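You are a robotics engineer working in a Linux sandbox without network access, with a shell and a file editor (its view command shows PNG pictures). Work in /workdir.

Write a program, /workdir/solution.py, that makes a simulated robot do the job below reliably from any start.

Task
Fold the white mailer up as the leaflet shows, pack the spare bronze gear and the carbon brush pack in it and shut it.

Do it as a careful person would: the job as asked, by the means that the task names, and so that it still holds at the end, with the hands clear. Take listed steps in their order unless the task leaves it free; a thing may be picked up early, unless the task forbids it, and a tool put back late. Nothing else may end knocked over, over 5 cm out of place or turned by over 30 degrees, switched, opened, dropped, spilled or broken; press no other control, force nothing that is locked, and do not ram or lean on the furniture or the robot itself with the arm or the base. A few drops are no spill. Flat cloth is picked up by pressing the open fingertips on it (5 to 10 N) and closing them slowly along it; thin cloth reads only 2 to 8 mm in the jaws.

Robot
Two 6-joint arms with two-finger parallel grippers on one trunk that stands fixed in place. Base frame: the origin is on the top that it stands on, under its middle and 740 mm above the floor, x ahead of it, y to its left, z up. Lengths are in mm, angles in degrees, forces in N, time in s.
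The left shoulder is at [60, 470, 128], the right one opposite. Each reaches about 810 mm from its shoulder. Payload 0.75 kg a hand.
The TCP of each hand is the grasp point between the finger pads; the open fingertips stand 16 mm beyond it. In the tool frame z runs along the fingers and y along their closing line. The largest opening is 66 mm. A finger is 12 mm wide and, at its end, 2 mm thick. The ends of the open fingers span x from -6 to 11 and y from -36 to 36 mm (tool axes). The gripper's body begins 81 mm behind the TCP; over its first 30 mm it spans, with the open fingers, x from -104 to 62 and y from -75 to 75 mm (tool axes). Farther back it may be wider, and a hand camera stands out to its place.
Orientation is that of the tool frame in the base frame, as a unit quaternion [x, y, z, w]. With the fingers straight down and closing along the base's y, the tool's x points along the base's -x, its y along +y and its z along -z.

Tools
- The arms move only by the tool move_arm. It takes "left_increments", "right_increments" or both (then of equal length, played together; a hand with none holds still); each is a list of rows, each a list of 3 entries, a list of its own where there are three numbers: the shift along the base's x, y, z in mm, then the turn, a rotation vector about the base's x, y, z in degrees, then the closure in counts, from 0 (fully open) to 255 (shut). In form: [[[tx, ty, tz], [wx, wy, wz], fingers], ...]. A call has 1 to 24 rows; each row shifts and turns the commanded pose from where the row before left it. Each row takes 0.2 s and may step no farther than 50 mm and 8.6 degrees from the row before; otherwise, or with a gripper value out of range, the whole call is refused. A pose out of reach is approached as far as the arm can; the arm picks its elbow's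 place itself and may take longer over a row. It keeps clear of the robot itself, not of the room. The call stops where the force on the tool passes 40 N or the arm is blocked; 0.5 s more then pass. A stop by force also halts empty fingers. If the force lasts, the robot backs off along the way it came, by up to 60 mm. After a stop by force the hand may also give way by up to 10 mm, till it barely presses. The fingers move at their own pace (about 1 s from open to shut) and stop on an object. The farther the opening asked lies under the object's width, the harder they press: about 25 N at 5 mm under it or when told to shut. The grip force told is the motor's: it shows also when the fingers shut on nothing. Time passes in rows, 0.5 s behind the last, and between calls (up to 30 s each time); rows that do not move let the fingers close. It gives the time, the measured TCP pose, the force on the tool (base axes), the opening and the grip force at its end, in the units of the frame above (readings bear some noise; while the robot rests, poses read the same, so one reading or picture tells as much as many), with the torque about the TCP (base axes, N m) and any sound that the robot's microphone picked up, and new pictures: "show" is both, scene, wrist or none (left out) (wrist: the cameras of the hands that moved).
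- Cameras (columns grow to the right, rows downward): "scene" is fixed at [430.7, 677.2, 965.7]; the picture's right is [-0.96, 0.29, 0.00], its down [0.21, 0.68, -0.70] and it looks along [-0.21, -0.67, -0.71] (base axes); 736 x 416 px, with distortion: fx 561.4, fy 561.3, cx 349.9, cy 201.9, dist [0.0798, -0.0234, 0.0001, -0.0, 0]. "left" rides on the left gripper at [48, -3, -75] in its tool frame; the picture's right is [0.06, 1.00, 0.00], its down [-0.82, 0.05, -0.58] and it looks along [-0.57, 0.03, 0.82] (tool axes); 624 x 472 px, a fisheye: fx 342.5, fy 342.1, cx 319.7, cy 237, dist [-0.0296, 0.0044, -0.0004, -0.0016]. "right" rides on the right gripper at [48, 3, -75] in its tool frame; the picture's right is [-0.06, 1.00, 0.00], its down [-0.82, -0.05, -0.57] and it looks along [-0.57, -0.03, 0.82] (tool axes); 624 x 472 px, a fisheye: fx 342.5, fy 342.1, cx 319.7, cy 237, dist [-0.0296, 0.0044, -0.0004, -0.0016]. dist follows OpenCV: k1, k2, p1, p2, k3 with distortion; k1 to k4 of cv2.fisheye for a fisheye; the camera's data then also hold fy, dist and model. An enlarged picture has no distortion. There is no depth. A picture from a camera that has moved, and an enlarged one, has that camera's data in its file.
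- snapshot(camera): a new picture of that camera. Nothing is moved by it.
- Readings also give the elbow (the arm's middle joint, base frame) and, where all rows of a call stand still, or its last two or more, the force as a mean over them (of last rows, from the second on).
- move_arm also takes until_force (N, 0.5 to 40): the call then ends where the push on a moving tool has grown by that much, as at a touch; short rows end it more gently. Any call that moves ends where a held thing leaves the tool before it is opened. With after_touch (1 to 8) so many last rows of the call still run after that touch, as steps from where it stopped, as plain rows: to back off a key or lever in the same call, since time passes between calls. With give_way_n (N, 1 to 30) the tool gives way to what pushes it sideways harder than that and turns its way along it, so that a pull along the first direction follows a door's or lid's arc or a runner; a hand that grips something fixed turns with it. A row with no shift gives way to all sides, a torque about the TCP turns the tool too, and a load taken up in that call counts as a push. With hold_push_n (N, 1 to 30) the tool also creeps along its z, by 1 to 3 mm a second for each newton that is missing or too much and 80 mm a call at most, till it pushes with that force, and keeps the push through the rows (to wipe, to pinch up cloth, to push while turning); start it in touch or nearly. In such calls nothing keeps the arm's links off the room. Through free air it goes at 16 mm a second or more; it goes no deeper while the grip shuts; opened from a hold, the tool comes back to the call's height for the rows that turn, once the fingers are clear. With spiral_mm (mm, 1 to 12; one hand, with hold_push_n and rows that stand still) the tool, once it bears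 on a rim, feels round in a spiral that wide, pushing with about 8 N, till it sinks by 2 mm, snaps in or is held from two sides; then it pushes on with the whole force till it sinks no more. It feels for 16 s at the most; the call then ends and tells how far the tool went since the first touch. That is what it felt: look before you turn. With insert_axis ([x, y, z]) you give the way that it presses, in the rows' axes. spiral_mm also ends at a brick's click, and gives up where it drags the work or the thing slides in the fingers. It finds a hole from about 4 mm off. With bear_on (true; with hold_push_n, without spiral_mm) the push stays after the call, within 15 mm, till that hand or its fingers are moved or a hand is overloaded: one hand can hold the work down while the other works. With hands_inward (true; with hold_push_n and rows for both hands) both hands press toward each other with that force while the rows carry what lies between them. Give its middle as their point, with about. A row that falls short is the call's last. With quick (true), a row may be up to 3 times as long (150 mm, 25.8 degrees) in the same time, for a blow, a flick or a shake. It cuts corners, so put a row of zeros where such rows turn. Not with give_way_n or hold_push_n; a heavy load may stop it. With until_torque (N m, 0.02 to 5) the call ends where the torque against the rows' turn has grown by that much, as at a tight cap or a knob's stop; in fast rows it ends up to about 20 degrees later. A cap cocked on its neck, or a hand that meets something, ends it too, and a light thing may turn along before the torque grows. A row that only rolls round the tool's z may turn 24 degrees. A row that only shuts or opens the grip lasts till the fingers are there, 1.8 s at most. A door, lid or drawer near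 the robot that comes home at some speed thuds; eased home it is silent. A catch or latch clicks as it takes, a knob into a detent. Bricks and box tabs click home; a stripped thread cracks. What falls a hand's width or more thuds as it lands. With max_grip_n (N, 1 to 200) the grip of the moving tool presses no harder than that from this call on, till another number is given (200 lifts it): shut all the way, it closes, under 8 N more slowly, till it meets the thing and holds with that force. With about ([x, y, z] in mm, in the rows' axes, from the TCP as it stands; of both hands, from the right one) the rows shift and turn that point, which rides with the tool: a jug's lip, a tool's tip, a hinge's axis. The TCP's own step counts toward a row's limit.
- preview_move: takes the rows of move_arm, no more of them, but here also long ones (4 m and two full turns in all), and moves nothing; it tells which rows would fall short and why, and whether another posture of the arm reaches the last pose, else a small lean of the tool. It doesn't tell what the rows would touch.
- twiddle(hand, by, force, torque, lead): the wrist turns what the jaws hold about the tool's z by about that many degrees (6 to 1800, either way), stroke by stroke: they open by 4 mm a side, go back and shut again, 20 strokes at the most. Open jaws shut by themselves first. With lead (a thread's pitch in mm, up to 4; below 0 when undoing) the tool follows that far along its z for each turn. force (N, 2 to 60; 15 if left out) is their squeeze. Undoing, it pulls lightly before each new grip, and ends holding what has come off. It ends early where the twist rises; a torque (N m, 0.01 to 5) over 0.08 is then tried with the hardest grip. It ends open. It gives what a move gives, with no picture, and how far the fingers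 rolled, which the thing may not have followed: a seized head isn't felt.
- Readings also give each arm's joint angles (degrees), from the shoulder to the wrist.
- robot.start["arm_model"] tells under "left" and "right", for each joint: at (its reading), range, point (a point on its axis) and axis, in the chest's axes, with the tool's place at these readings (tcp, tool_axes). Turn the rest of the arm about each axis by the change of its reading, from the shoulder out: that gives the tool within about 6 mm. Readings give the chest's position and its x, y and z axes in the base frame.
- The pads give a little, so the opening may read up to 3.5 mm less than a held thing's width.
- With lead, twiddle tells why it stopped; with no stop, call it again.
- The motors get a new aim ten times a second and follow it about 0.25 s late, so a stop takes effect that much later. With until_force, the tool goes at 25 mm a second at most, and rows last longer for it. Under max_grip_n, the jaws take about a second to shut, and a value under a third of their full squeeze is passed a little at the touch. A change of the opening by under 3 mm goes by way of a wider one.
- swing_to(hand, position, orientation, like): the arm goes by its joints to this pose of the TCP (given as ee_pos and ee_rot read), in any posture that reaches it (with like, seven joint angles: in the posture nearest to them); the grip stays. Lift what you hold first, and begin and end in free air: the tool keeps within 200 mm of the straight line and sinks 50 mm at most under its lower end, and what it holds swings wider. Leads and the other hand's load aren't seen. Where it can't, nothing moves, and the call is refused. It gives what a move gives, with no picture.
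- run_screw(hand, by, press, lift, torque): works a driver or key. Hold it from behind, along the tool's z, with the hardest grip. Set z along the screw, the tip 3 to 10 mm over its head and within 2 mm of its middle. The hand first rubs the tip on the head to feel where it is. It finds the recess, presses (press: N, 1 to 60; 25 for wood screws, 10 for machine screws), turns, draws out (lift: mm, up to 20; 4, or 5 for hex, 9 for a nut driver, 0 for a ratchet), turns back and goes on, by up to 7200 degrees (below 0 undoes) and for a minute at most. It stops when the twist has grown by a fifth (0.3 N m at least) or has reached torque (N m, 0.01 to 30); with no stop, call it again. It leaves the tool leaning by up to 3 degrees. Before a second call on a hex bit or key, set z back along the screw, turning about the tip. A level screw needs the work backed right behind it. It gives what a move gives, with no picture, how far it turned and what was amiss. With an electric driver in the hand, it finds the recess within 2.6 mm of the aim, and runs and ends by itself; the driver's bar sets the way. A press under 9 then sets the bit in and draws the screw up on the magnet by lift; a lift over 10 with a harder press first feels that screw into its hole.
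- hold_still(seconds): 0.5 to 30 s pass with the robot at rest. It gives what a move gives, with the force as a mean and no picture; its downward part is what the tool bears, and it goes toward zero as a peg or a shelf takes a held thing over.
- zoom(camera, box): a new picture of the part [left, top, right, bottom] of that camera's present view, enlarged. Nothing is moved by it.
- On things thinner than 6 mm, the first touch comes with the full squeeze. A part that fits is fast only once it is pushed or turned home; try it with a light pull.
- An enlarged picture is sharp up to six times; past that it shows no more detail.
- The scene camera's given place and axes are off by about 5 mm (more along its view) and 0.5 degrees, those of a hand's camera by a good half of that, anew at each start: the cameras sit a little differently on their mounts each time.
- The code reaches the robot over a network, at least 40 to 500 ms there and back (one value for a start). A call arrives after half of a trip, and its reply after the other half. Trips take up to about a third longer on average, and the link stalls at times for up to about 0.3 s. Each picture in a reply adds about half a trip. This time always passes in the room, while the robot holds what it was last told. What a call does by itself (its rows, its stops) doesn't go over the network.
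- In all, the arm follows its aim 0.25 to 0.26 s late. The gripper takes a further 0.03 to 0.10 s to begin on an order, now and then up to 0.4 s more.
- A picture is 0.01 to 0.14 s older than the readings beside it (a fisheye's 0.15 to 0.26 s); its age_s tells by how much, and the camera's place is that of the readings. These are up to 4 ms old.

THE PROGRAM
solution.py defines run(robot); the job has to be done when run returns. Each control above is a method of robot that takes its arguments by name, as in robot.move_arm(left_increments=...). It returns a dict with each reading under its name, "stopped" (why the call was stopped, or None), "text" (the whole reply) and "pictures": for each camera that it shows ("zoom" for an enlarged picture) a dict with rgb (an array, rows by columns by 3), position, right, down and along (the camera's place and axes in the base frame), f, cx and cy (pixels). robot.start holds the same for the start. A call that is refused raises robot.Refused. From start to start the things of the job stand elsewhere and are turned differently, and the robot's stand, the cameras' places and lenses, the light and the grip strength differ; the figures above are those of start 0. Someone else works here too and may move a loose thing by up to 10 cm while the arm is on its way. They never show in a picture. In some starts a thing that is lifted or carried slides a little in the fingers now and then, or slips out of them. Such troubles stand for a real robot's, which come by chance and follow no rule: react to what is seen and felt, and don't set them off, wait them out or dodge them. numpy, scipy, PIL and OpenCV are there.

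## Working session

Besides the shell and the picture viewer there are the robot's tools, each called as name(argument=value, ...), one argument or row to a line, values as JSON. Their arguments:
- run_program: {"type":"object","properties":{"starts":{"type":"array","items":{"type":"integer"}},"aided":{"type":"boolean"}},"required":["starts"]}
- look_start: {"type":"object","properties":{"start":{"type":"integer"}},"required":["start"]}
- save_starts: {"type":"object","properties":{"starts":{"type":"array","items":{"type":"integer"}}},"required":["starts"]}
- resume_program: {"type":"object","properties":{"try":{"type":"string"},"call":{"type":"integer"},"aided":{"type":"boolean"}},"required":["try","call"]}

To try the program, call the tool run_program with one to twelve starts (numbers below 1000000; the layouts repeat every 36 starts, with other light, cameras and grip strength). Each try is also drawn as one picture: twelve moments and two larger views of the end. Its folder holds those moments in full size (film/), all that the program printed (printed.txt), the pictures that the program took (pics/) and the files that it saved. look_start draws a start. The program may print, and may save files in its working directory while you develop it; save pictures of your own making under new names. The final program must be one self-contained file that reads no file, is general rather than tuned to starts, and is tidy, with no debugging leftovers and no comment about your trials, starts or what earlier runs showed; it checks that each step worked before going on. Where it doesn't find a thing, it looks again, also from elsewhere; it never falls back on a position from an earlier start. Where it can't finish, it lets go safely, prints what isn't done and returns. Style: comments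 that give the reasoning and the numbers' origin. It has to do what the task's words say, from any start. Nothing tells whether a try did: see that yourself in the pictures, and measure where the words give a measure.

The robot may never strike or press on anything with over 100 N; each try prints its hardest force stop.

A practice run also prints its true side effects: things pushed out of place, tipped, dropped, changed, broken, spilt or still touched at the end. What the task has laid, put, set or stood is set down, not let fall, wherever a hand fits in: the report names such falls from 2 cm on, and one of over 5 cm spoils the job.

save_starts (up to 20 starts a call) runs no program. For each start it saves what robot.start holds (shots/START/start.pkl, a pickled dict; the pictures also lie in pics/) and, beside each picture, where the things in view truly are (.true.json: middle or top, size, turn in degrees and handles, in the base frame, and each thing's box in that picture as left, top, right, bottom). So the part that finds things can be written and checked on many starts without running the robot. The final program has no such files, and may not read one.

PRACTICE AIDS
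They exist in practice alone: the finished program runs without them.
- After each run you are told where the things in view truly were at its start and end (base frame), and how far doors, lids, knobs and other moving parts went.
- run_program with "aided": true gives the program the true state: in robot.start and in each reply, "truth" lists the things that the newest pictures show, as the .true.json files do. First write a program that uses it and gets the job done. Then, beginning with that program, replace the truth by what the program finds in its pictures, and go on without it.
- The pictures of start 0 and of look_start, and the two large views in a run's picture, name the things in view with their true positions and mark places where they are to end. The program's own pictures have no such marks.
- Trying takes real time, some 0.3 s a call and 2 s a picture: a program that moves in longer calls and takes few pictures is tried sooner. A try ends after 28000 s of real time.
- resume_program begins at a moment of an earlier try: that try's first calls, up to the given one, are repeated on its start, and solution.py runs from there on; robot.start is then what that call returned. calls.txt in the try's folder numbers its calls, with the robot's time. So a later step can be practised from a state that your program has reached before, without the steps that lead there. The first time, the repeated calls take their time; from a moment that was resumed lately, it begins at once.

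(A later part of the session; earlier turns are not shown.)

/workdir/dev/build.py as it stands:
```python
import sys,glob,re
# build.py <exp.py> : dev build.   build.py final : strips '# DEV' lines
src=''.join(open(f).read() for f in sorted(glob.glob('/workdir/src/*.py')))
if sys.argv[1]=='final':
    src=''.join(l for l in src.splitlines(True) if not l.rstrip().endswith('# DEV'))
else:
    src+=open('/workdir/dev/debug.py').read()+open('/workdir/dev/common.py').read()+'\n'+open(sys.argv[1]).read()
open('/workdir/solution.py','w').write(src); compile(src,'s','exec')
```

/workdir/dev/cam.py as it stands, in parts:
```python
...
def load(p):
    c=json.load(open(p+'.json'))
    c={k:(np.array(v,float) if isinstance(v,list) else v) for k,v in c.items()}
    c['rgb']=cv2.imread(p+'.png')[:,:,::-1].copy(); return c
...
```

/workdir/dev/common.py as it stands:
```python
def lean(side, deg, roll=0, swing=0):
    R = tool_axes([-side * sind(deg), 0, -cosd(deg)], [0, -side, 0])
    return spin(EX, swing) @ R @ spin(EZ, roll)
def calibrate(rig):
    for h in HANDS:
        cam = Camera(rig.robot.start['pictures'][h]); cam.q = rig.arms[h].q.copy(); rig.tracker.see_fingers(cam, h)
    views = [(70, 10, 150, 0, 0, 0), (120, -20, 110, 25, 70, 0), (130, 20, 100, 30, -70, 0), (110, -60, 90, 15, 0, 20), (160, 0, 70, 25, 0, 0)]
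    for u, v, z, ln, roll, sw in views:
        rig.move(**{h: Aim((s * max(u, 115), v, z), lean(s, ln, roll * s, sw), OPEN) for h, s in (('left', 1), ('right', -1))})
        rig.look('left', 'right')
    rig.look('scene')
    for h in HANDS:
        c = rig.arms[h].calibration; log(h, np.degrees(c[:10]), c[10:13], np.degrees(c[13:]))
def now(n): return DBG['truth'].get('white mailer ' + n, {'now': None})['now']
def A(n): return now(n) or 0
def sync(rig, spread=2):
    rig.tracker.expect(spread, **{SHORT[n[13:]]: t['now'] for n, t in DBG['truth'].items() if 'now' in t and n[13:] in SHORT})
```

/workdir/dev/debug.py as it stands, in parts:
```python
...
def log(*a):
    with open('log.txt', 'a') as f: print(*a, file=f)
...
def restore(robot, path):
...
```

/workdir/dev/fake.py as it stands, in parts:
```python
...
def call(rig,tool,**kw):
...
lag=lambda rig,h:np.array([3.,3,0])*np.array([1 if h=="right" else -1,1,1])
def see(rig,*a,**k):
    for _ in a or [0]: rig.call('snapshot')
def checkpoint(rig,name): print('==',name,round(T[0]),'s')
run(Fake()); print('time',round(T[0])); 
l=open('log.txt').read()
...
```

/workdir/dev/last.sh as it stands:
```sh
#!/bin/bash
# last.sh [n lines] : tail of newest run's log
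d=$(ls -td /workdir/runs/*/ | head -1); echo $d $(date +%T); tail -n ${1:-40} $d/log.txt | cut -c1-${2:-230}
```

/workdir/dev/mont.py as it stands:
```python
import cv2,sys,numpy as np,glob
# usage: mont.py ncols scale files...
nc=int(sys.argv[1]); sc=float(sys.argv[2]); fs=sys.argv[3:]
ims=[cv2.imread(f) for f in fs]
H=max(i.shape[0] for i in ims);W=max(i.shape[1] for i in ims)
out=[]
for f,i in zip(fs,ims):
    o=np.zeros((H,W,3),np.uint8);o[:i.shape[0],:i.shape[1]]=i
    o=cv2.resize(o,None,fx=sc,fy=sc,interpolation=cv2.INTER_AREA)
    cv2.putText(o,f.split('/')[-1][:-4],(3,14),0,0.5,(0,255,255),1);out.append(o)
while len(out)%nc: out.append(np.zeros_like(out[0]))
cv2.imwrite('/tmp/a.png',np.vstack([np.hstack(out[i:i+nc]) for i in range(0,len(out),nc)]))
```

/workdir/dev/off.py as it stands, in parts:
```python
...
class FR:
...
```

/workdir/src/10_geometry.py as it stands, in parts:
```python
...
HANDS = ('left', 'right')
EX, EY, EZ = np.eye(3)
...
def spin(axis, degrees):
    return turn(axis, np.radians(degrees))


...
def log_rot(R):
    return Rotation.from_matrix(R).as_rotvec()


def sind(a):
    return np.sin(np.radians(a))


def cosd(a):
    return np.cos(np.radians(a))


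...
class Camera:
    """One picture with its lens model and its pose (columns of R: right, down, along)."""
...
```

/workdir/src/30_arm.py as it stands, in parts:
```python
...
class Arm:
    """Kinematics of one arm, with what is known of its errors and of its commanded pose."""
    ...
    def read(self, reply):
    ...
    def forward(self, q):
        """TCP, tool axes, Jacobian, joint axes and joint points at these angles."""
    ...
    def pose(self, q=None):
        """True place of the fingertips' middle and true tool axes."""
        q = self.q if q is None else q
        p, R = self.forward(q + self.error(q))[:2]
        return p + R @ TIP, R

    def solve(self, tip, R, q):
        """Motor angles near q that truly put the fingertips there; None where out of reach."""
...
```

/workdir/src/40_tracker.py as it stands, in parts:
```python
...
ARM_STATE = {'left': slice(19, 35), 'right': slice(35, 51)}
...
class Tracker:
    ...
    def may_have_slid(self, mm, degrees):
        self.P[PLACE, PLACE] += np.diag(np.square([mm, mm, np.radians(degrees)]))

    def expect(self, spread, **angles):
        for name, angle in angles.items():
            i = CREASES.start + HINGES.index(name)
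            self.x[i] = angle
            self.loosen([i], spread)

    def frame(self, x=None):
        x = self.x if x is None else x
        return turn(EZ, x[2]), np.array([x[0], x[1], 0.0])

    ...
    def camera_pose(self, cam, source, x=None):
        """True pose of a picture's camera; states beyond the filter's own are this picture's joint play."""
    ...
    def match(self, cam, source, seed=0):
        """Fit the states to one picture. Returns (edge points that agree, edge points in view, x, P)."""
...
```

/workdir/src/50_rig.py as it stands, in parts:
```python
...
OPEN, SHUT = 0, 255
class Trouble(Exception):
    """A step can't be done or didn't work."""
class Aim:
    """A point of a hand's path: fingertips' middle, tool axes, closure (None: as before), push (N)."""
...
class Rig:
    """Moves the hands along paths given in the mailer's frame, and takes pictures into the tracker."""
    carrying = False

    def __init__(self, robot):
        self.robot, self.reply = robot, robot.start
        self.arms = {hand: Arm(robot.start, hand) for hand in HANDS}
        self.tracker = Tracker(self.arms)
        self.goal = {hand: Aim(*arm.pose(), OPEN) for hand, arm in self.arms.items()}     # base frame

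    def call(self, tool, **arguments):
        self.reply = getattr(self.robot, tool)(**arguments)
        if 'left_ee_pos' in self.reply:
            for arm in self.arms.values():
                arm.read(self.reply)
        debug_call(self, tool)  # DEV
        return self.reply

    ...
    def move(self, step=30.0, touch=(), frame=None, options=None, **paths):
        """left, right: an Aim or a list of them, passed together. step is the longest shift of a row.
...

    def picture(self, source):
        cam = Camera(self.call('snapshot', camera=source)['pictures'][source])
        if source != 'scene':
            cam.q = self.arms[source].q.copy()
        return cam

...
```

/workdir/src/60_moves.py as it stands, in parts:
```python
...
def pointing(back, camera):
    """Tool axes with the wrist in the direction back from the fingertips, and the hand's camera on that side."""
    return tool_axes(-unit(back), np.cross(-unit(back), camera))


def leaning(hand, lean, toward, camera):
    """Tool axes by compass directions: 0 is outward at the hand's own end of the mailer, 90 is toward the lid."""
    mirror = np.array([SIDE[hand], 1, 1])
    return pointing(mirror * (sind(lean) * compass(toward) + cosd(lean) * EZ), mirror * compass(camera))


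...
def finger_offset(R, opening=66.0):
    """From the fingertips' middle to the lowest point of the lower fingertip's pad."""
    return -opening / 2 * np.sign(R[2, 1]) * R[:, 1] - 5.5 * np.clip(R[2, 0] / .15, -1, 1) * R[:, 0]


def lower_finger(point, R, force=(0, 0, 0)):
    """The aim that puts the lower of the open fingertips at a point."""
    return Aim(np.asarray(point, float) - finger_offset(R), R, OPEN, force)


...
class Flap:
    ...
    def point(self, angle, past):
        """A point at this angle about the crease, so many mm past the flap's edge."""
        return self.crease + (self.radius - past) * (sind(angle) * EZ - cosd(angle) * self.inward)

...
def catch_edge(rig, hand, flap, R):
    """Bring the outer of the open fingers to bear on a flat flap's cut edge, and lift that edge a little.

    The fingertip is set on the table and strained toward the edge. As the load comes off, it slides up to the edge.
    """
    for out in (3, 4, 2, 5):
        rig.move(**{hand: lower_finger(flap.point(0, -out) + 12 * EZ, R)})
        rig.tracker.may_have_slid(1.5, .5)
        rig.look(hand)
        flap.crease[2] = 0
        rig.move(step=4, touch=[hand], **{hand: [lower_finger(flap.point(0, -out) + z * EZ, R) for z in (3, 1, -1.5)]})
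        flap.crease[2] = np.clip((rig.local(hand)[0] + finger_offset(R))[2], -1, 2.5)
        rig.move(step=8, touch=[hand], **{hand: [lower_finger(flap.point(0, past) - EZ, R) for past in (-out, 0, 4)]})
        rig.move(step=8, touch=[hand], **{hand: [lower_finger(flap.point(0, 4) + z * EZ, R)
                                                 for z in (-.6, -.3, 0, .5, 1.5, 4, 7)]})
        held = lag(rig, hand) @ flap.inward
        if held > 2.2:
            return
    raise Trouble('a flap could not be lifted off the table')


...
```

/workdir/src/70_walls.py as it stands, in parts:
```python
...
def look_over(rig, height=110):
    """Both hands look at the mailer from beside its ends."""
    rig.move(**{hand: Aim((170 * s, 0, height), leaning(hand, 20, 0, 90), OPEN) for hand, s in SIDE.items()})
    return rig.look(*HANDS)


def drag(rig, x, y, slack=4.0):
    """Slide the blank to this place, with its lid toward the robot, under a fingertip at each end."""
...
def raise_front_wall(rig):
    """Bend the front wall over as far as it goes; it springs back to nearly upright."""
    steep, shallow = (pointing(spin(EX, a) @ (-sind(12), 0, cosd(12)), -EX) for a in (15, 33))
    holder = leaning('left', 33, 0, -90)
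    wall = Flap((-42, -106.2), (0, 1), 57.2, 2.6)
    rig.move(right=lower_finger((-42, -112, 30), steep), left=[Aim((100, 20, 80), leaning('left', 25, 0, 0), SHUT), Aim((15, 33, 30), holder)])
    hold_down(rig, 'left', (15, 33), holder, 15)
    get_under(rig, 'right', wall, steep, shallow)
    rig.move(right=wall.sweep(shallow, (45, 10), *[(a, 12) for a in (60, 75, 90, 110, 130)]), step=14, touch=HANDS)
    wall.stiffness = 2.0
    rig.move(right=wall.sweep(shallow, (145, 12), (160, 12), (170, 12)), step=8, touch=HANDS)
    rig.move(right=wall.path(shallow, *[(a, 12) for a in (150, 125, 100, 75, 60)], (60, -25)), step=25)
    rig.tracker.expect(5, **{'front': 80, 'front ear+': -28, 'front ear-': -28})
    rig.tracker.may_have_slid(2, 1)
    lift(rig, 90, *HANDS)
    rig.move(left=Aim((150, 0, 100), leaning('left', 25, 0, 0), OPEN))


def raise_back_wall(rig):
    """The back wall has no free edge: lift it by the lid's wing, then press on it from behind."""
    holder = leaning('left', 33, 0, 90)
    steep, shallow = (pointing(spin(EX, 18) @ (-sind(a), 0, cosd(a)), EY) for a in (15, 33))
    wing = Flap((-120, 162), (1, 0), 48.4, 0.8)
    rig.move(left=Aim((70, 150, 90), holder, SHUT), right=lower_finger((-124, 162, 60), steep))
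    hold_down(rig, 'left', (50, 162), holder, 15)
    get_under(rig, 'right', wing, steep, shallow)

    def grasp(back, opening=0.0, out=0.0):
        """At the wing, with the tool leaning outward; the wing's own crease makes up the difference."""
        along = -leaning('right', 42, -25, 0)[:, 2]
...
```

```bash
cd /workdir; sed -n 1,12p runs/025_start32/log.txt | cut -c1-150; echo; sed -n 1,9p runs/049_start32/log.txt | cut -c1-150; echo;  sed -n 1,4p runs/050_start32/log.txt | cut -c1-190; ls runs/050_start32 | head -30
```

```text
#17 24s/6 R[-37.1 -79.4  37.3] e[-0.4  1.  -2.4] F[-14  13  -1] L[13.8 33.8 29.2] e[-1.2  0.8 -0.8] F[8 4 1] | M(247,25,2) y93 t0
#18 24s/7 L[16.1 33.6 16.9] e[ 1.1  0.6 -1.1] F[-1 -1  5] | M(247,25,2) y93 t0
#19 27s/10 L[17.5 33.   1.9] e[ 2.5  0.  -1.1] F[-1 -1 15] | M(247,25,2) y93 t0
#20 27s/12 R[-35.7 -77.8  22.2] e[ 1.   0.8 -1.4] F[ 1 -1  4] | M(247,25,2) y93 t0
#21 match right 125/143 ok (250.5,27.5) y92.8 sd[1.4 1.3]  | M(247,25,2) y93 t0
#22 29s/18 R[-35.9 -78.7   8.1] e[ 0.7 -0.1 -0.6] F[ 1 -1  4] | M(247,25,2) y93 t0
#23 32s/23 R[-37.9 -51.3  51.4] e[-1.3  1.1  2.6] F[ 6 -6 -4] | M(247,25,2) y93 t0
#24 34s/27 R[-38.4 -88.   19. ] e[-1.8 -1.9 -2.3] F[-13  13   0] | M(247,25,2) y93 t0
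#25 36s/32 R[-40.4 -71.4  45.3] e[-3.8 -7.7  1.3] F[ 20 -23  -6] | M(245,24,2) y91 t1 front=25
#26 38s/35 R[-36.7 -23.4  69.2] e[-0.1 -1.4  6.1] F[ 12 -18  -1] | M(244,24,2) y91 t0 front=86
#27 39s/39 R[-33.5  13.3  55.2] e[3.1 6.2 2.6] F[ 14 -15  -1] | M(244,24,2) y91 t0 front=134
#28 41s/42 R[-36.  -75.6  73.9] e[0.7 0.9 1.4] F[-16  15  -1] | M(244,24,2) y91 t0 front=67

#17 24s/5 R[-176.4  -20.1   46.7] e[-1.3 -0.1 -1.9] F[-7  8  0] L[ 62.1 -14.4  38.6] e[ 0.1  0.6 -1.4] F[7 4 2] | M(247,25,2) y93 t0
#18 24s/6 L[ 62.7 -14.4  17.4] e[ 0.7  0.6 -0.6] F[-1 -1  5] | M(247,25,2) y93 t0
#19 27s/9 L[ 63.8 -14.5   2.1] e[ 1.8  0.5 -0.9] F[ 0 -1 22] | M(247,25,2) y93 t0
#20 27s/11 R[-174.4  -19.5   19.9] e[-0.6  0.5 -0.7] F[ 1 -1  5] | M(247,25,2) y93 t0
#21 match right 42/60 ok (250.3,28.4) y92.5 sd[1.4 1.5]  | M(247,25,2) y93 t0
#22 29s/16 R[-172.9  -20.1    8.8] e[ 0.9 -0.1  1.8] F[ 1  0 12] | M(247,25,2) y93 t0
#23 30s/18 R[-172.3  -21.     8.5] e[-5.5 -1.   0.7] F[-17  11  11] | M(247,25,2) y93 t0
#24 32s/21 R[-172.   -21.1   13.1] e[-5.2 -1.1 -2.7] F[-5  0 -9] | M(248,25,2) y93 t0 o-=2
#25 35s/27 R[-141.6  -21.6   59.6] e[-0.1 -1.6  1. ] F[-14   4  11] | M(248,26,2) y93 t0 t-=2 i-=61

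#17 24s/5 L[170.   22.3  16.6] e[-0.   2.3 -1.4] F[6 5 0] R[-170.2   20.3   17.1] e[-0.2  0.3 -0.9] F[-5  4  2] | M(247,25,2) y93 t0
#18 25s/7 L[172.2  20.6   2.4] e[ 2.2  0.6 -0.6] F[-1 -1 16] R[-172.    21.9    2.1] e[-2.   1.9 -0.9] F[ 1 -1 18] | M(247,25,2) y93 t0
#19 27s/13 L[152.6  50.9   2.2] e[ 2.3 -4.2 -0.8] F[12 -2 11] R[-192.9   70.2    2.1] e[-3.5 -0.5 -0.9] F[ 5 -8  7] | M(213,5,2) y90 t0
#20 29s/15 L[172.4  19.2  28.8] e[-0.7 -1.4 -1.2] F[-1  1 -8] R[-173.    21.8   29.1] e[-0.1 -0.1 -0.9] F[ 1  0 -8] | M(211,4,2) y90 t0
calls.txt
ck_F.pkl
film
film.png
log.txt
m022_left.jpg
m023_right.jpg
m029_right.jpg
m034_right.jpg
m039_right.jpg
m044_right.jpg
pics
printed.txt
rec.pkl
solution.py
```

```bash
cd /workdir; python3 dev/mont.py 3 1 runs/050_start32/m029_right.jpg runs/050_start32/m044_right.jpg runs/025_start32/m021_right.jpg; cat dev/off.py; cat > /tmp/t.py <<'E'
exec(open('/workdir/dev/off.py').read())
for ck in ('012_start32/ck_cal','050_start32/ck_F'):
    rig=restore(FR(32),'/workdir/runs/'+ck+'.pkl')
    for h in HANDS:
        c=rig.arms[h].calibration; sd=np.sqrt(np.diag(rig.tracker.P))[ARM_STATE[h]]
        print(h,np.round(np.degrees(c[:10]),2).tolist(),np.round(c[10:13],1),np.round(np.degrees(c[13:]),2).tolist()); print('  sd',np.round(np.degrees(sd[:10]),2).tolist(),np.round(sd[10:13],2).tolist())
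E
python3 /tmp/t.py
```

```text
# offline helpers: exec the library, load a checkpoint
import glob,os,pickle,sys
os.chdir('/tmp')
exec(''.join(open(f).read() for f in sorted(glob.glob('/workdir/src/*.py')))+open('/workdir/dev/debug.py').read()+open('/workdir/dev/common.py').read())
class FR:
    def __init__(s,n=32): s.start=pickle.load(open(f'/workdir/shots/{n}/start.pkl','rb'))
left [0.18, 0.49, 0.62, -0.28, -1.24, 1.95, -0.03, -0.25, -0.16, 0.25] [ 0.4  0.7 -5.2] [0.08, 0.23, -0.03]
  sd [0.18, 0.35, 0.48, 0.16, 0.16, 0.34, 0.04, 0.11, 0.35, 0.27] [0.25, 0.33, 0.29]
right [-0.46, 0.46, 0.78, 1.64, -1.21, -0.1, -0.03, -0.26, -0.15, 0.18] [-3.5  0.3 -0.5] [-0.2, 0.02, -0.0]
  sd [0.18, 0.34, 0.48, 0.16, 0.17, 0.34, 0.04, 0.11, 0.35, 0.28] [0.25, 0.33, 0.29]
left [0.21, 0.57, 0.61, -0.3, -1.25, 1.99, -0.05, -0.24, -0.17, 0.25] [ 0.3  0.7 -5.2] [0.08, 0.2, -0.03]
  sd [0.17, 0.33, 0.46, 0.14, 0.14, 0.33, 0.04, 0.11, 0.35, 0.27] [0.25, 0.32, 0.28]
right [-0.45, 0.47, 0.84, 1.62, -1.24, -0.07, -0.04, -0.25, -0.14, 0.17] [-3.5  0.2 -0.5] [-0.21, 0.0, -0.0]
  sd [0.17, 0.32, 0.47, 0.14, 0.15, 0.33, 0.04, 0.11, 0.35, 0.27] [0.25, 0.32, 0.29]
```

View /tmp/a.png

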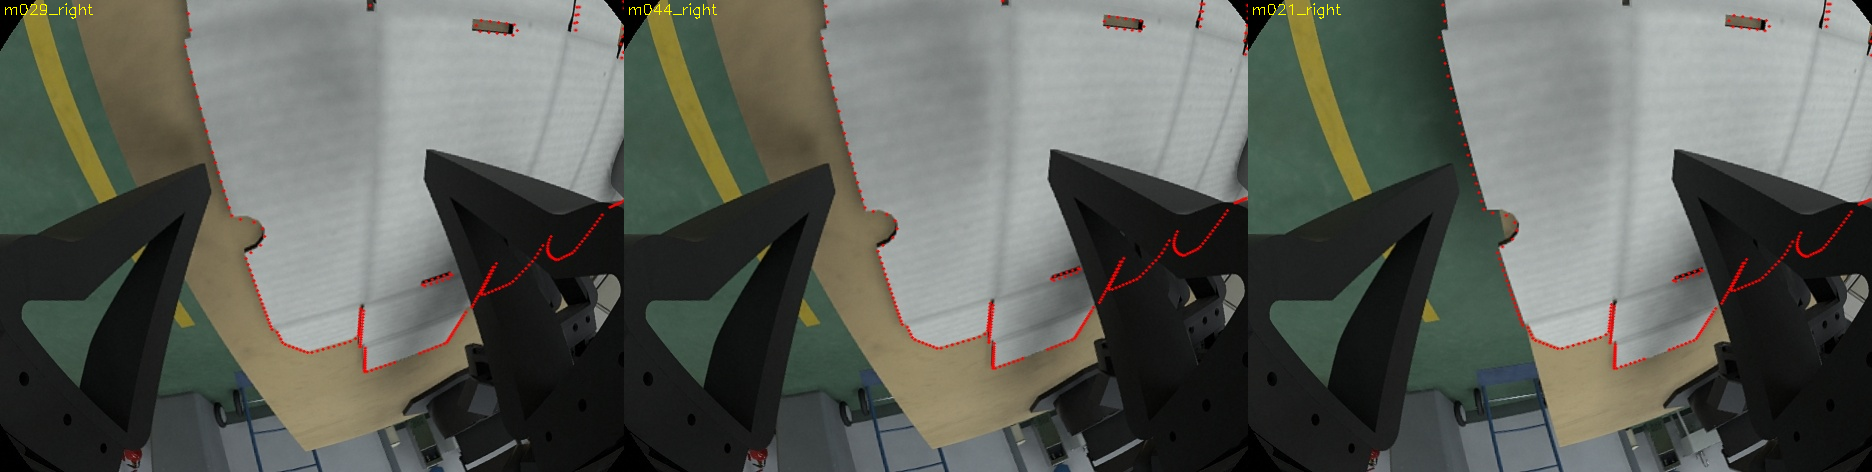

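```bash
cd /workdir
python3 - <<'E'
s=open('src/60_moves.py').read()
s=s.replace("""        rig.move(step=8, touch=[hand], **{hand: [lower_finger(flap.point(0, 4) + z * EZ, R)
                                                 for z in (-.6, -.3, 0, .5, 1.5, 4, 7)]})
        held = lag(rig, hand) @ flap.inward
        if held > 2.2:
            return
""","""        see(rig, hand)  # DEV
        rig.move(step=8, touch=[hand], **{hand: [lower_finger(flap.point(0, 3) + z * EZ, R, push * flap.inward)
                                                 for z, push in ((-1, 1), (-1, 2), (-.6, 3), (-.3, 3), (0, 3), (.5, 3))]})
        see(rig, hand)  # DEV
        rig.move(step=8, touch=[hand], **{hand: [lower_finger(flap.point(0, 2) + z * EZ, R, 3.5 * flap.inward)
                                                 for z in (1.5, 4, 7)]})
        see(rig, hand)  # DEV
        if lag(rig, hand) @ flap.inward > -2:
            return
""")
open('src/60_moves.py','w').write(s)
E
cat > dev/e21.py <<'E'
@guarded
def run(robot):
    rig = restore(robot, '/workdir/runs/050_start32/ck_F.pkl'); tr = rig.tracker
    raise_front_wall(rig); look_over(rig); checkpoint(rig, 'f')
    if A('front wall') < 60: return
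    drag(rig, 304, 5, 3); checkpoint(rig, 'B')
    raise_back_wall(rig); look_over(rig); see(rig, 'zoom'); checkpoint(rig, 'b')
E
python3 dev/build.py dev/e21.py; sed -i 's/^run(Fake())/A=lambda n:80\nrun(Fake())/' dev/fake.py; python3 dev/fake.py | tail -8
```

```text
== B 58 s
#68  r jointstep -16
== w 85 s
== v 102 s
#84  r rail-lid 4
== u 123 s
== b 139 s
time 139
```

resume_program(
  try="050_start32",
  call=23,
  aided=true,
)

```text
start 32: the program ran to its end; ended at 70 s after 40 calls; force stops 0; side effects: spares box is still touched; picture: runs/051_start32/film.png
truly, at the start (base frame, mm): white mailer middle [247.0, 25.0, 2.0], turned 93.0 degrees; spare bronze gear middle [277.0, -340.0, 8.0], turned -72.0 degrees; white mailer inside top [243.0, 25.0, 3.0], turned 93.0 degrees; carbon brush pack middle [60.0, -215.0, 9.0], turned 138.0 degrees; white mailer front wall middle [325.0, 29.0, 2.0], turned to 0.0 degrees (shut 90.0, open 0.0); white mailer left front ear middle [329.0, -72.0, 2.0], turned to -0.0 degrees (shut 90.0, open 0.0); white mailer left outer wall middle [253.0, -87.0, 2.0], turned to -0.0 degrees (shut 90.0, open 0.0); white mailer left wall top middle [254.0, -119.0, 2.0], turned to -0.0 degrees (shut 90.0, open 0.0); white mailer back wall middle [169.0, 22.0, 2.0], turned to -0.0 degrees (shut 90.0, open 0.0); white mailer left back ear middle [176.0, -79.0, 2.0], turned to 0.0 degrees (shut 90.0, open 0.0); white mailer left inner wall middle [256.0, -151.0, 2.0], turned to -0.0 degrees (shut 90.0, open 0.0); white mailer right front ear middle [319.0, 130.0, 2.0], turned to -0.0 degrees (shut 90.0, open 0.0); white mailer right outer wall middle [242.0, 138.0, 2.0], turned to -0.0 degrees (shut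 90.0, open 0.0); white mailer right back ear middle [166.0, 123.0, 2.0], turned to 0.0 degrees (shut 90.0, open 0.0); white mailer right wall top middle [240.0, 170.0, 2.0], turned to -0.0 degrees (shut 90.0, open 0.0); white mailer lid middle [93.0, 18.0, 2.0], turned to -0.0 degrees (shut 90.0, open 0.0)
truly, at the end (base frame, mm): white mailer middle [209.0, 4.0, 2.0], turned 89.0 degrees; spare bronze gear middle [277.0, -340.0, 8.0], turned -72.0 degrees; white mailer inside top [205.0, 4.0, 3.0], turned 89.0 degrees; carbon brush pack middle [60.0, -215.0, 9.0], turned 138.0 degrees; white mailer front wall middle [286.0, 3.0, 2.0], turned to -0.0 degrees (shut 90.0, open 0.0); white mailer back wall middle [131.0, 6.0, 2.0], turned to 0.1 degrees (shut 90.0, open 0.0); white mailer left front ear middle [283.0, -99.0, 2.0], turned to 0.1 degrees (shut 90.0, open 0.0); white mailer right back ear middle [134.0, 107.0, 2.0], turned to 0.0 degrees (shut 90.0, open 0.0); white mailer right outer wall middle [211.0, 117.0, 2.0], turned to 0.1 degrees (shut 90.0, open 0.0); white mailer left outer wall middle [206.0, -108.0, 2.0], turned to 0.1 degrees (shut 90.0, open 0.0); white mailer lid middle [54.0, 7.0, 2.0], turned to -0.0 degrees (shut 90.0, open 0.0); white mailer right wall top middle [212.0, 149.0, 2.0], turned to -0.2 degrees (shut 90.0, open 0.0); white mailer left back ear middle [130.0, -95.0, 2.0], turned to 0.1 degrees (shut 90.0, open 0.0); white mailer left wall top middle [206.0, -141.0, 2.0], turned to -0.2 degrees (shut 90.0, open 0.0); white mailer right lid wing middle [56.0, 100.0, 2.0], turned to 0.0 degrees (shut 90.0, open 0.0); white mailer right front ear middle [287.0, 104.0, 2.0], turned to 0.0 degrees (shut 90.0, open 0.0)
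truly, parts that move: white mailer front wall turns from 90 (shut) to 0 (open) degrees: 0 at the start, 0 to 6.9 on the way, -0 at the end; white mailer left front ear turns from 90 (shut) to 0 (open) degrees: -0 at the start, -0 to 0.1 on the way, 0.1 at the end; white mailer left outer wall turns from 90 (shut) to 0 (open) degrees: -0 at the start, -0.1 to 0.1 on the way, 0.1 at the end; white mailer left wall top turns from 90 (shut) to 0 (open) degrees: -0 at the start, -0.2 to -0 on the way, -0.2 at the end; white mailer back wall turns from 90 (shut) to 0 (open) degrees: -0 at the start, -0 to 0.1 on the way, 0.1 at the end; white mailer left back ear turns from 90 (shut) to 0 (open) degrees: 0 at the start, 0 to 0.1 on the way, 0.1 at the end; white mailer left inner wall turns from 90 (shut) to 0 (open) degrees: -0 at the start, -0 to 0.2 on the way, 0.2 at the end; white mailer right front ear turns from 90 (shut) to 0 (open) degrees: -0 at the start, -0 to -0 on the way, 0 at the end
EXC
```

```bash
cd /workdir; dev/last.sh 50 170 | grep -v '^  File\|^    ' | head -32; ls runs/051_start32/pics | head -20
```

```text
/workdir/runs/051_start32/ 14:20:37
#31 44s/40 R[-36.9 -75.3  11.9] e[-0.2 -4.7  1.7] F[ 13 -12  -4] | M(211,4,2) y90 t0
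#32 see right | M(211,4,2) y90 t0
#33 46s/46 R[-38.7 -72.9  11.9] e[-2.1 -1.2  0.2] F[ 3 -9 -7] | M(210,4,2) y90 t0
#34 see right | M(210,4,2) y90 t0
#35 47s/50 R[-27.5 -50.1  19.8] e[ 9.1 22.5  1.6] F[ 4 -2 -7] | M(210,4,2) y90 t0
#36 see right | M(210,4,2) y90 t0
#37 48s/53 R[-37.9 -81.5  22.6] e[-1.3 -2.9 -0.6] F[-11   9   0] | M(210,4,2) y90 t0
#38 match right 155/158 ok (217.4,5.4) y89.1 sd[1.3 1.2]  | M(210,4,2) y90 t0
#39 50s/59 R[-35.4 -77.1  11.6] e[1.2 1.5 3.5] F[-1  0 10] | M(210,4,2) y90 t0
#40 52s/61 R[-34.7 -70.6  11.8] e[1.9 0.  1.2] F[ 14 -12  -4] | M(210,4,2) y90 t0
#41 see right | M(210,4,2) y90 t0
#42 53s/66 R[-36.  -69.2  13.9] e[0.6 2.5 1.8] F[ 2 -7 -6] | M(209,4,2) y89 t0 front=2
#43 see right | M(209,4,2) y89 t0 front=2
#44 55s/70 R[-36.  -69.1  18.5] e[ 0.6  3.6 -0.1] F[ 2 -7 -9] | M(209,4,2) y89 t0 front=7
#45 see right | M(209,4,2) y89 t0 front=7
#46 56s/74 R[-34.6 -75.8  25.2] e[2.1 0.9 1.6] F[ 1 -1 -6] | M(209,4,2) y89 t0
#47 match right 159/159 ok (217.3,4.6) y88.4 sd[1.3 1.2]  | M(209,4,2) y89 t0
#48 58s/79 R[-36.9 -76.3  11.2] e[-0.3  0.4  3. ] F[ 0  0 10] | M(209,4,2) y89 t0
#49 59s/82 R[-36.5 -69.9  12. ] e[0.1 0.7 1.8] F[ 14 -10  -4] | M(209,4,2) y89 t0
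#50 see right | M(209,4,2) y89 t0
#51 61s/89 R[-28.4 -50.4  15.2] e[ 8.2 21.2  3.5] F[ 5 -2 -6] | M(209,4,2) y89 t0
#52 see right | M(209,4,2) y89 t0
#53 62s/93 R[-28.6 -49.2  19.6] e[ 8.1 23.4  1.4] F[ 3 -1 -7] | M(209,4,2) y89 t0
#54 see right | M(209,4,2) y89 t0
#55 63s/97 R[-37.3 -81.8  22.7] e[-0.7 -2.2 -0.4] F[-11   8   1] | M(209,4,2) y89 t0
#56 match right 159/160 ok (219.4,4.5) y88.1 sd[1.3 1.2]  | M(209,4,2) y89 t0
#57 65s/102 R[-35.9 -77.8  11.4] e[0.7 1.9 3.3] F[ 0 -1 11] | M(209,4,2) y89 t0
#58 66s/106 R[-35.6 -68.8  11.7] e[1.  1.8 1.2] F[14 -9 -3] | M(209,4,2) y89 t0
#59 see right | M(209,4,2) y89 t0
#60 68s/111 R[-36.2 -66.8  14.2] e[0.4 4.8 2.3] F[ 3 -8 -5] | M(209,4,2) y89 t0
#61 see right | M(209,4,2) y89 t0
030_right.json
030_right.png
038_right.json
038_right.png
042_right.json
042_right.png
044_right.json
044_right.png
046_right.json
046_right.png
049_right.json
049_right.png
052_right.json
052_right.png
055_right.json
055_right.png
057_right.json
057_right.png
059_right.json
059_right.png
```

```bash
cd /workdir; cat dev/cam.py | head -8; grep -n 'snapshot' runs/051_start32/calls.txt | head -20 | cut -c1-80; python3 -c "
import json; print(list(json.load(open('runs/051_start32/pics/030_right.json')).keys()))"; ls runs/051_start32/pics | tr '\n' ' '
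```

```text
import numpy as np, cv2, json
def load(p):
    c=json.load(open(p+'.json'))
    c={k:(np.array(v,float) if isinstance(v,list) else v) for k,v in c.items()}
    c['rgb']=cv2.imread(p+'.png')[:,:,::-1].copy(); return c
def project(c,P):
    d=np.asarray(P,float)-c['position']; x=d@c['right'];y=d@c['down'];z=d@c['along']
    m=c.get('model')
2:2 4.0 s snapshot
3:3 4.5 s snapshot
5:5 8.1 s snapshot
6:6 8.5 s snapshot
8:8 13.9 s snapshot
9:9 14.2 s snapshot
11:11 17.4 s snapshot
12:12 17.7 s snapshot
14:14 19.6 s snapshot
15:15 19.9 s snapshot
16:16 20.2 s snapshot
22:22 30.2 s snapshot
23:23 30.6 s snapshot
29:29 41.1 s snapshot
32:32 44.2 s snapshot
34:34 46.2 s snapshot
36:36 47.5 s snapshot
38:38 48.5 s snapshot
41:41 51.6 s snapshot
43:43 53.5 s snapshot
['position', 'right', 'down', 'along', 'f', 'cx', 'cy', 'fy', 'dist', 'model', 'age_s']
030_right.json 030_right.png 038_right.json 038_right.png 042_right.json 042_right.png 044_right.json 044_right.png 046_right.json 046_right.png 049_right.json 049_right.png 052_right.json 052_right.png 055_right.json 055_right.png 057_right.json 057_right.png 059_right.json 059_right.png 063_right.json 063_right.png 065_right.json 065_right.png 067_right.json 067_right.png 069_right.json 069_right.png 073_right.json 073_right.png 075_right.json 075_right.png 077_right.json 077_right.png 
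```

```bash
cd /workdir; cat >> dev/off.py <<'E'
import json
def loadcam(p,rig=None,h=None):
    c=json.load(open(p[:-4]+'.json')); c['rgb']=cv2.imread(p)[:,:,::-1].copy(); cam=Camera(c)
    if h:   # joint angles from the camera's pose
        arm=rig.arms[h]; st=rig.robot.start; c0=Camera(st['pictures'][h]); a0=Arm(st,h); p0,R0=a0.forward(a0.q)[:2]
        Rm=R0.T@c0.R; pm=R0.T@(c0.p-p0); R=cam.R@Rm.T; p=cam.p-R@pm; q=arm.q.copy()
        for i in range(60):
            p1,R1,J=arm.forward(q)[:3]; W=np.array([1,1,1,200,200,200.]); J=J*W[:,None]
            d=np.linalg.solve(J.T@J+4*np.eye(6),J.T@(W*np.r_[p-p1,log_rot(R@R1.T)])); q+=d*min(1,.3/(abs(d).max()+1e-12))
        cam.q=q
    return cam
E
cat > /tmp/t.py <<'E'
exec(open('/workdir/dev/off.py').read())
for p in sorted(glob.glob('/workdir/runs/051_start32/pics/*_right.png'))[1:]:
    rig=restore(FR(32),'/workdir/runs/050_start32/ck_F.pkl'); tr=rig.tracker
    cam=loadcam(p,rig,'right'); tr.may_have_slid(8,2); tr.expect(2,front=0)
    a,n,x,P=max((tr.match(cam,'right',s) for s in range(2)),key=lambda m:m[0])
    M,o=tr.frame(x); tip,R=rig.arms['right'].pose(cam.q); f=tip+finger_offset(R)
    print(p[-13:-10],a,n,np.round(x[:2],1),round(np.degrees(x[2]),1),'front',round(x[3],1),'finger',M.T@(f-o),np.degrees(cam.q))
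E
python3 /tmp/t.py
```

```text
038 149 164 [214.7   6.9] 89.9 front -0.6 finger [ -42.3 -108.7   11.7] [ 54.5  33.5  80.1  19.6  67.9 -43. ]
042 152 155 [215.4   6.5] 90.0 front -0.3 finger [ -42.2 -106.7    0.8] [ 54.8  33.9  81.6  19.7  65.5 -42.8]
044 157 158 [213.9   5.9] 89.4 front -0.1 finger [ -42.2 -106.3    0.8] [ 54.8  33.9  81.7  19.7  66.1 -43. ]
046 163 167 [202.6  10. ] 90.6 front 0.1 finger [-35.4 -94.2   8.2] [ 57.5  33.5  80.8  20.2  67.7 -42.5]
049 151 158 [218.8   5.6] 88.9 front 0.5 finger [ -40.  -110.6   11.7] [ 54.2  33.8  79.5  19.1  68.1 -42.6]
052 152 156 [213.6   6. ] 89.3 front 0.4 finger [ -40.7 -106.9    0.7] [ 55.   33.6  82.1  19.8  65.1 -42.5]
055 153 156 [213.1   6.2] 88.8 front 2.0 finger [ -41.1 -106.3    2.4] [ 54.9  33.6  81.8  19.8  66.1 -42.2]
057 146 150 [213.    5.9] 88.8 front 5.2 finger [ -41.  -106.2    6.7] [ 54.9  33.3  81.4  19.8  67.  -42.2]
059 155 159 [217.9   5.1] 88.4 front 0.2 finger [ -38.4 -109.4   14. ] [ 54.3  33.3  79.9  19.3  68.  -42. ]
063 155 159 [212.9   5.9] 88.7 front -0.0 finger [ -42.9 -107.     1. ] [ 55.   32.9  83.4  19.7  64.4 -42. ]
065 153 156 [203.8   9.1] 89.6 front -0.6 finger [-37.9 -96.    3.5] [ 56.9  32.9  83.   20.7  65.5 -42.2]
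067 165 167 [212.6   6.2] 88.7 front -0.2 finger [-34.2 -86.6   7.9] [ 56.9  32.7  82.3  20.7  66.8 -41.6]
069 154 160 [220.3   4.9] 88.1 front -0.2 finger [ -41.8 -112.3   11.6] [ 53.6  33.4  80.3  19.3  67.7 -42.2]
073 156 158 [212.5   6.1] 88.6 front -0.2 finger [ -42.5 -108.     0.6] [ 55.   33.   83.2  19.6  64.4 -41.7]
075 155 156 [212.6   6.2] 88.6 front -0.0 finger [ -43.1 -105.9    3.1] [ 54.9  33.   82.7  19.9  65.6 -41.8]
077 164 166 [212.7   6.4] 88.6 front -0.1 finger [-33.9 -89.3   8.1] [ 56.9  32.9  81.9  20.2  66.8 -41.2]
```

```bash
cd /workdir; cat > /tmp/t.py <<'E'
exec(open('/workdir/dev/off.py').read())
f=open('/workdir/runs/051_start32/rec.pkl','rb'); rec={}
while True:
    try: r=pickle.load(f)
    except EOFError: break
    if 'right' in r: rec[r['right'][4]]=r['right'][0]
rig=restore(FR(32),'/workdir/runs/050_start32/ck_F.pkl')
calls=[29,32,34,36,38,41,43,45,47,50,52,54,56,59,61,63]
for n,p in zip(calls,sorted(glob.glob('/workdir/runs/051_start32/pics/*_right.png'))[1:]):
    cam=loadcam(p,rig,'right'); print(n,np.round(np.degrees(cam.q-rec[n-1]),2).tolist(), json.load(open(p[:-4]+'.json'))['age_s'])
E
python3 /tmp/t.py
```

```text
29 [-0.06, 0.09, -0.07, 0.09, -0.08, -0.14] 0.217
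32 [-0.06, 0.09, -0.12, 0.03, 0.06, -0.14] 0.247
34 [-0.04, 0.08, -0.13, -0.03, 0.04, -0.03] 0.233
36 [-0.04, 0.15, -0.26, -0.03, 0.12, -0.09] 0.241
38 [-0.07, 0.13, -0.22, 0.01, 0.09, -0.12] 0.225
41 [-0.08, 0.04, -0.04, 0.05, 0.01, -0.19] 0.229
43 [-0.07, 0.14, -0.21, 0.03, 0.16, -0.06] 0.227
45 [-0.07, 0.13, -0.15, 0.01, 0.12, -0.07] 0.235
47 [-0.15, 0.1, -0.19, -0.09, 0.13, 0.02] 0.22
50 [-0.07, 0.14, -0.18, 0.04, 0.07, -0.11] 0.243
52 [-0.05, 0.1, -0.14, 0.02, 0.03, -0.05] 0.229
54 [-0.06, 0.1, -0.19, -0.04, 0.11, -0.01] 0.247
56 [-0.08, 0.17, -0.27, -0.07, 0.14, -0.09] 0.231
59 [-0.01, 0.09, -0.14, -0.05, 0.09, 0.02] 0.228
61 [-0.01, 0.09, -0.23, -0.09, 0.19, 0.09] 0.246
63 [-0.07, 0.16, -0.22, -0.05, 0.05, -0.03] 0.221
```

```bash
cd /workdir
cat > dev/e22.py <<'E'
@guarded
def run(robot):
    rig = restore(robot, '/workdir/runs/050_start32/ck_F.pkl'); tr = rig.tracker
    x0, P0 = tr.x.copy(), tr.P.copy()
    def probe(tag, n=2):
        o = ''
        for k in range(n):
            cam = rig.picture('right'); tr.P = P0.copy(); tr.may_have_slid(6, 1.5)
            a, m, x, P = tr.match(cam, 'right'); tr.P = P0.copy()
            p = tr.camera_pose(cam, 'right', np.r_[x0, np.zeros(6)])[0]
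            o += f' [{a}/{m} {x[0] - x0[0]:.1f} {x[1] - x0[1]:.1f} {np.degrees(x[2] - x0[2]):.2f}]'
        log('P', tag, np.degrees(rig.arms['right'].q), o)
    R = leaning('right', 15, 0, 90); c = np.array([-60, -60, 40.])
    rig.move(right=Aim(c, R, OPEN)); probe('first')
    for name, d, step in (('v+ fast', EY, 30), ('v- fast', -EY, 30), ('v+ slow', EY, 4), ('v- slow', -EY, 4), ('u+', EX, 10), ('u-', -EX, 10), ('z+', EZ, 10), ('z-', -EZ, 10)):
        rig.move(right=Aim(c - 20 * d, R)); rig.move(right=Aim(c, R), step=step); probe(name, 3 if 'fast' in name else 2)
    rig.move(right=Aim(c - 20 * EY, R)); rig.move(right=Aim(c, R), step=6)
    for k in range(1, 7):
        rig.move(right=Aim(c - 2 * k * EY, R), step=4); probe(f'back {2 * k}', 1)
E
python3 dev/build.py dev/e22.py
```

```text
(no output)
```

resume_program(
  try="050_start32",
  call=23,
  aided=true,
)

```text
start 32: the program ran to its end; ended at 61 s after 51 calls; force stops 0; side effects: none; picture: runs/052_start32/film.png
truly, at the start (base frame, mm): white mailer middle [247.0, 25.0, 2.0], turned 93.0 degrees; spare bronze gear middle [277.0, -340.0, 8.0], turned -72.0 degrees; white mailer inside top [243.0, 25.0, 3.0], turned 93.0 degrees; carbon brush pack middle [60.0, -215.0, 9.0], turned 138.0 degrees; white mailer front wall middle [325.0, 29.0, 2.0], turned to 0.0 degrees (shut 90.0, open 0.0); white mailer left front ear middle [329.0, -72.0, 2.0], turned to -0.0 degrees (shut 90.0, open 0.0); white mailer left outer wall middle [253.0, -87.0, 2.0], turned to -0.0 degrees (shut 90.0, open 0.0); white mailer left wall top middle [254.0, -119.0, 2.0], turned to -0.0 degrees (shut 90.0, open 0.0); white mailer back wall middle [169.0, 22.0, 2.0], turned to -0.0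 degrees (shut 90.0, open 0.0); white mailer left back ear middle [176.0, -79.0, 2.0], turned to 0.0 degrees (shut 90.0, open 0.0); white mailer left inner wall middle [256.0, -151.0, 2.0], turned to -0.0 degrees (shut 90.0, open 0.0); white mailer right front ear middle [319.0, 130.0, 2.0], turned to -0.0 degrees (shut 90.0, open 0.0); white mailer right outer wall middle [242.0, 138.0, 2.0], turned to -0.0 degrees (shut 90.0, open 0.0); white mailer right back ear middle [166.0, 123.0, 2.0], turned to 0.0 degrees (shut 90.0, open 0.0); white mailer right wall top middle [240.0, 170.0, 2.0], turned to -0.0 degrees (shut 90.0, open 0.0); white mailer lid middle [93.0, 18.0, 2.0], turned to -0.0 degrees (shut 90.0, open 0.0)
truly, at the end (base frame, mm): white mailer middle [211.0, 4.0, 2.0], turned 90.0 degrees; spare bronze gear middle [277.0, -340.0, 8.0], turned -72.0 degrees; white mailer inside top [207.0, 4.0, 3.0], turned 90.0 degrees; carbon brush pack middle [60.0, -215.0, 9.0], turned 138.0 degrees; white mailer left front ear middle [289.0, -97.0, 2.0], turned to 0.0 degrees (shut 90.0, open 0.0); white mailer front wall middle [289.0, 4.0, 2.0], turned to 0.0 degrees (shut 90.0, open 0.0); white mailer left outer wall middle [212.0, -109.0, 2.0], turned to 0.0 degrees (shut 90.0, open 0.0); white mailer left wall top middle [212.0, -141.0, 2.0], turned to -0.2 degrees (shut 90.0, open 0.0); white mailer right inner wall middle [210.0, 180.0, 2.0], turned to 0.2 degrees (shut 90.0, open 0.0); white mailer right wall top middle [211.0, 149.0, 2.0], turned to -0.3 degrees (shut 90.0, open 0.0); white mailer right outer wall middle [211.0, 116.0, 2.0], turned to 0.0 degrees (shut 90.0, open 0.0); white mailer left inner wall middle [212.0, -172.0, 2.0], turned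 to 0.2 degrees (shut 90.0, open 0.0); white mailer left back ear middle [135.0, -98.0, 2.0], turned to 0.0 degrees (shut 90.0, open 0.0); white mailer right front ear middle [287.0, 106.0, 2.0], turned to -0.0 degrees (shut 90.0, open 0.0); white mailer right back ear middle [134.0, 105.0, 2.0], turned to 0.0 degrees (shut 90.0, open 0.0); white mailer back wall middle [133.0, 3.0, 2.0], turned to 0.0 degrees (shut 90.0, open 0.0)
truly, parts that move: white mailer front wall turns from 90 (shut) to 0 (open) degrees: 0 at the start, 0 to 0 on the way, 0 at the end; white mailer left front ear turns from 90 (shut) to 0 (open) degrees: -0 at the start, -0 to -0 on the way, 0 at the end; white mailer left outer wall turns from 90 (shut) to 0 (open) degrees: -0 at the start, -0 to -0 on the way, 0 at the end; white mailer left wall top turns from 90 (shut) to 0 (open) degrees: -0 at the start, -0.2 to -0 on the way, -0.2 at the end; white mailer back wall turns from 90 (shut) to 0 (open) degrees: -0 at the start, -0 to -0 on the way, 0 at the end; white mailer left back ear turns from 90 (shut) to 0 (open) degrees: 0 at the start, 0 to 0 on the way, 0 at the end; white mailer left inner wall turns from 90 (shut) to 0 (open) degrees: -0 at the start, -0 to 0.2 on the way, 0.2 at the end; white mailer right front ear turns from 90 (shut) to 0 (open) degrees: -0 at the start, -0 to -0 on the way, -0 at the end
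```

```bash
cd /workdir; dev/last.sh 80 170 | grep '^P\|Err\|runs'
```

```text
/workdir/runs/052_start32/ 14:23:52
P first [59.4 19.4 99.4  8.6 49.7 52.8]  [126/128 1.5 2.1 0.07] [125/126 0.8 0.9 0.08]
P v+ fast [59.8 19.3 98.8  8.5 50.2 52.9]  [122/126 -5.1 0.2 0.49] [131/132 0.8 0.8 0.07] [130/132 0.8 0.8 0.08]
P v- fast [59.3 19.5 99.2  8.6 50.1 53.1]  [128/132 4.6 1.0 -0.23] [123/125 0.7 1.2 0.06] [125/126 0.8 0.9 0.10]
P v+ slow [59.4 19.5 98.2  8.6 50.9 53.1]  [128/131 0.4 1.0 0.13] [128/131 1.0 1.0 0.06]
P v- slow [59.3 19.5 99.2  9.1 50.  52.6]  [125/128 1.4 0.8 0.05] [123/127 0.9 0.6 0.08]
P u+ [59.4 19.4 99.2  8.8 49.9 52.7]  [127/129 0.7 1.7 0.32] [126/128 0.9 0.9 0.10]
P u- [59.2 19.6 98.5  9.  50.7 52.8]  [125/129 0.2 -0.3 0.04] [126/129 0.7 1.2 0.05]
P z+ [59.2 19.6 98.5  8.6 50.5 52.8]  [124/128 1.1 0.5 0.04] [125/128 1.0 1.0 0.08]
P z- [59.5 19.6 98.9  9.1 50.2 52.2]  [119/132 -0.1 1.7 0.06] [124/131 0.8 1.0 0.04]
P back 2 [59.2 19.6 98.7  8.7 50.3 52.5]  [125/129 2.1 1.1 -0.10]
P back 4 [58.9 19.9 98.4  9.  50.5 52.2]  [124/127 1.8 1.1 -0.03]
P back 6 [58.8 20.2 97.9  8.8 51.  52. ]  [123/126 1.1 1.3 0.09]
P back 8 [58.5 20.1 97.8  8.7 50.9 52.1]  [122/125 0.9 1.3 0.05]
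P back 10 [58.3 20.4 97.4  8.7 50.8 52. ]  [120/124 1.6 1.4 0.01]
P back 12 [57.9 20.5 97.4  9.2 50.8 51.2]  [125/128 1.4 1.1 0.09]
```

```bash
cd /workdir
python3 - <<'E'
s=open('src/50_rig.py').read()
s=s.replace("""        self.reply = getattr(self.robot, tool)(**arguments)
""","""        self.reply = getattr(self.robot, tool)(**arguments)
        self.settled = tool != 'move_arm'
""")
s=s.replace("""    carrying = False
""","""    carrying = settled = False
""")
s=s.replace("""    def picture(self, source):
""","""    def picture(self, source):
        if not self.settled:
            self.call('hold_still', seconds=0.7)        # right after a move, pictures lag behind the readings
""")
open('src/50_rig.py','w').write(s)
s=open('src/60_moves.py').read()
i=s.index("        see(rig, hand)  # DEV"); j=s.index("    raise Trouble('a flap could")
s=s[:i]+"""        rig.move(step=8, touch=[hand], **{hand: [
            lower_finger(flap.point(0, 3) + z * EZ, R, push * flap.inward)
            for z, push in ((-1, 1), (-.8, 2), (-.5, 2), (-.2, 2), (.1, 2), (.5, 2), (1, 2), (2, 2), (4, 2.5), (7, 3))]})
        if lag(rig, hand) @ flap.inward > 0:
            return
"""+s[j:]
open('src/60_moves.py','w').write(s)
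s=open('src/70_walls.py').read()
s=s.replace("steep, shallow = (pointing(spin(EX, a) @ (-sind(12), 0, cosd(12)), -EX) for a in (15, 33))","steep, shallow = leaning('right', 15, -90, 0), pointing(spin(EX, 33) @ (-sind(12), 0, cosd(12)), -EX)")
s=s.replace("steep, shallow = (pointing(spin(EX, 18) @ (-sind(a), 0, cosd(a)), EY) for a in (15, 33))","steep, shallow = leaning('right', 15, 0, 90), pointing(spin(EX, 18) @ (-sind(33), 0, cosd(33)), EY)")
open('src/70_walls.py','w').write(s)
E
cat > dev/e21.py <<'E'
@guarded
def run(robot):
    rig = restore(robot, '/workdir/runs/050_start32/ck_F.pkl'); tr = rig.tracker
    raise_front_wall(rig); look_over(rig); checkpoint(rig, 'f')
    if A('front wall') < 60: return
    drag(rig, 304, 5, 3); checkpoint(rig, 'B')
    raise_back_wall(rig); look_over(rig); see(rig, 'zoom'); checkpoint(rig, 'b')
E
sed -i 's/^lag=lambda.*/lag=lambda rig,h:np.array([3.,3,0])*np.array([1 if h=="right" else -1,1,1])/' dev/fake.py
python3 dev/build.py dev/e21.py; python3 dev/fake.py | tail -12
```

```text
== f 45 s
== B 56 s
#60  r jointstep -18
== w 81 s
== v 98 s
#76  r rail-lid 4
== u 119 s
== b 135 s
time 135
```

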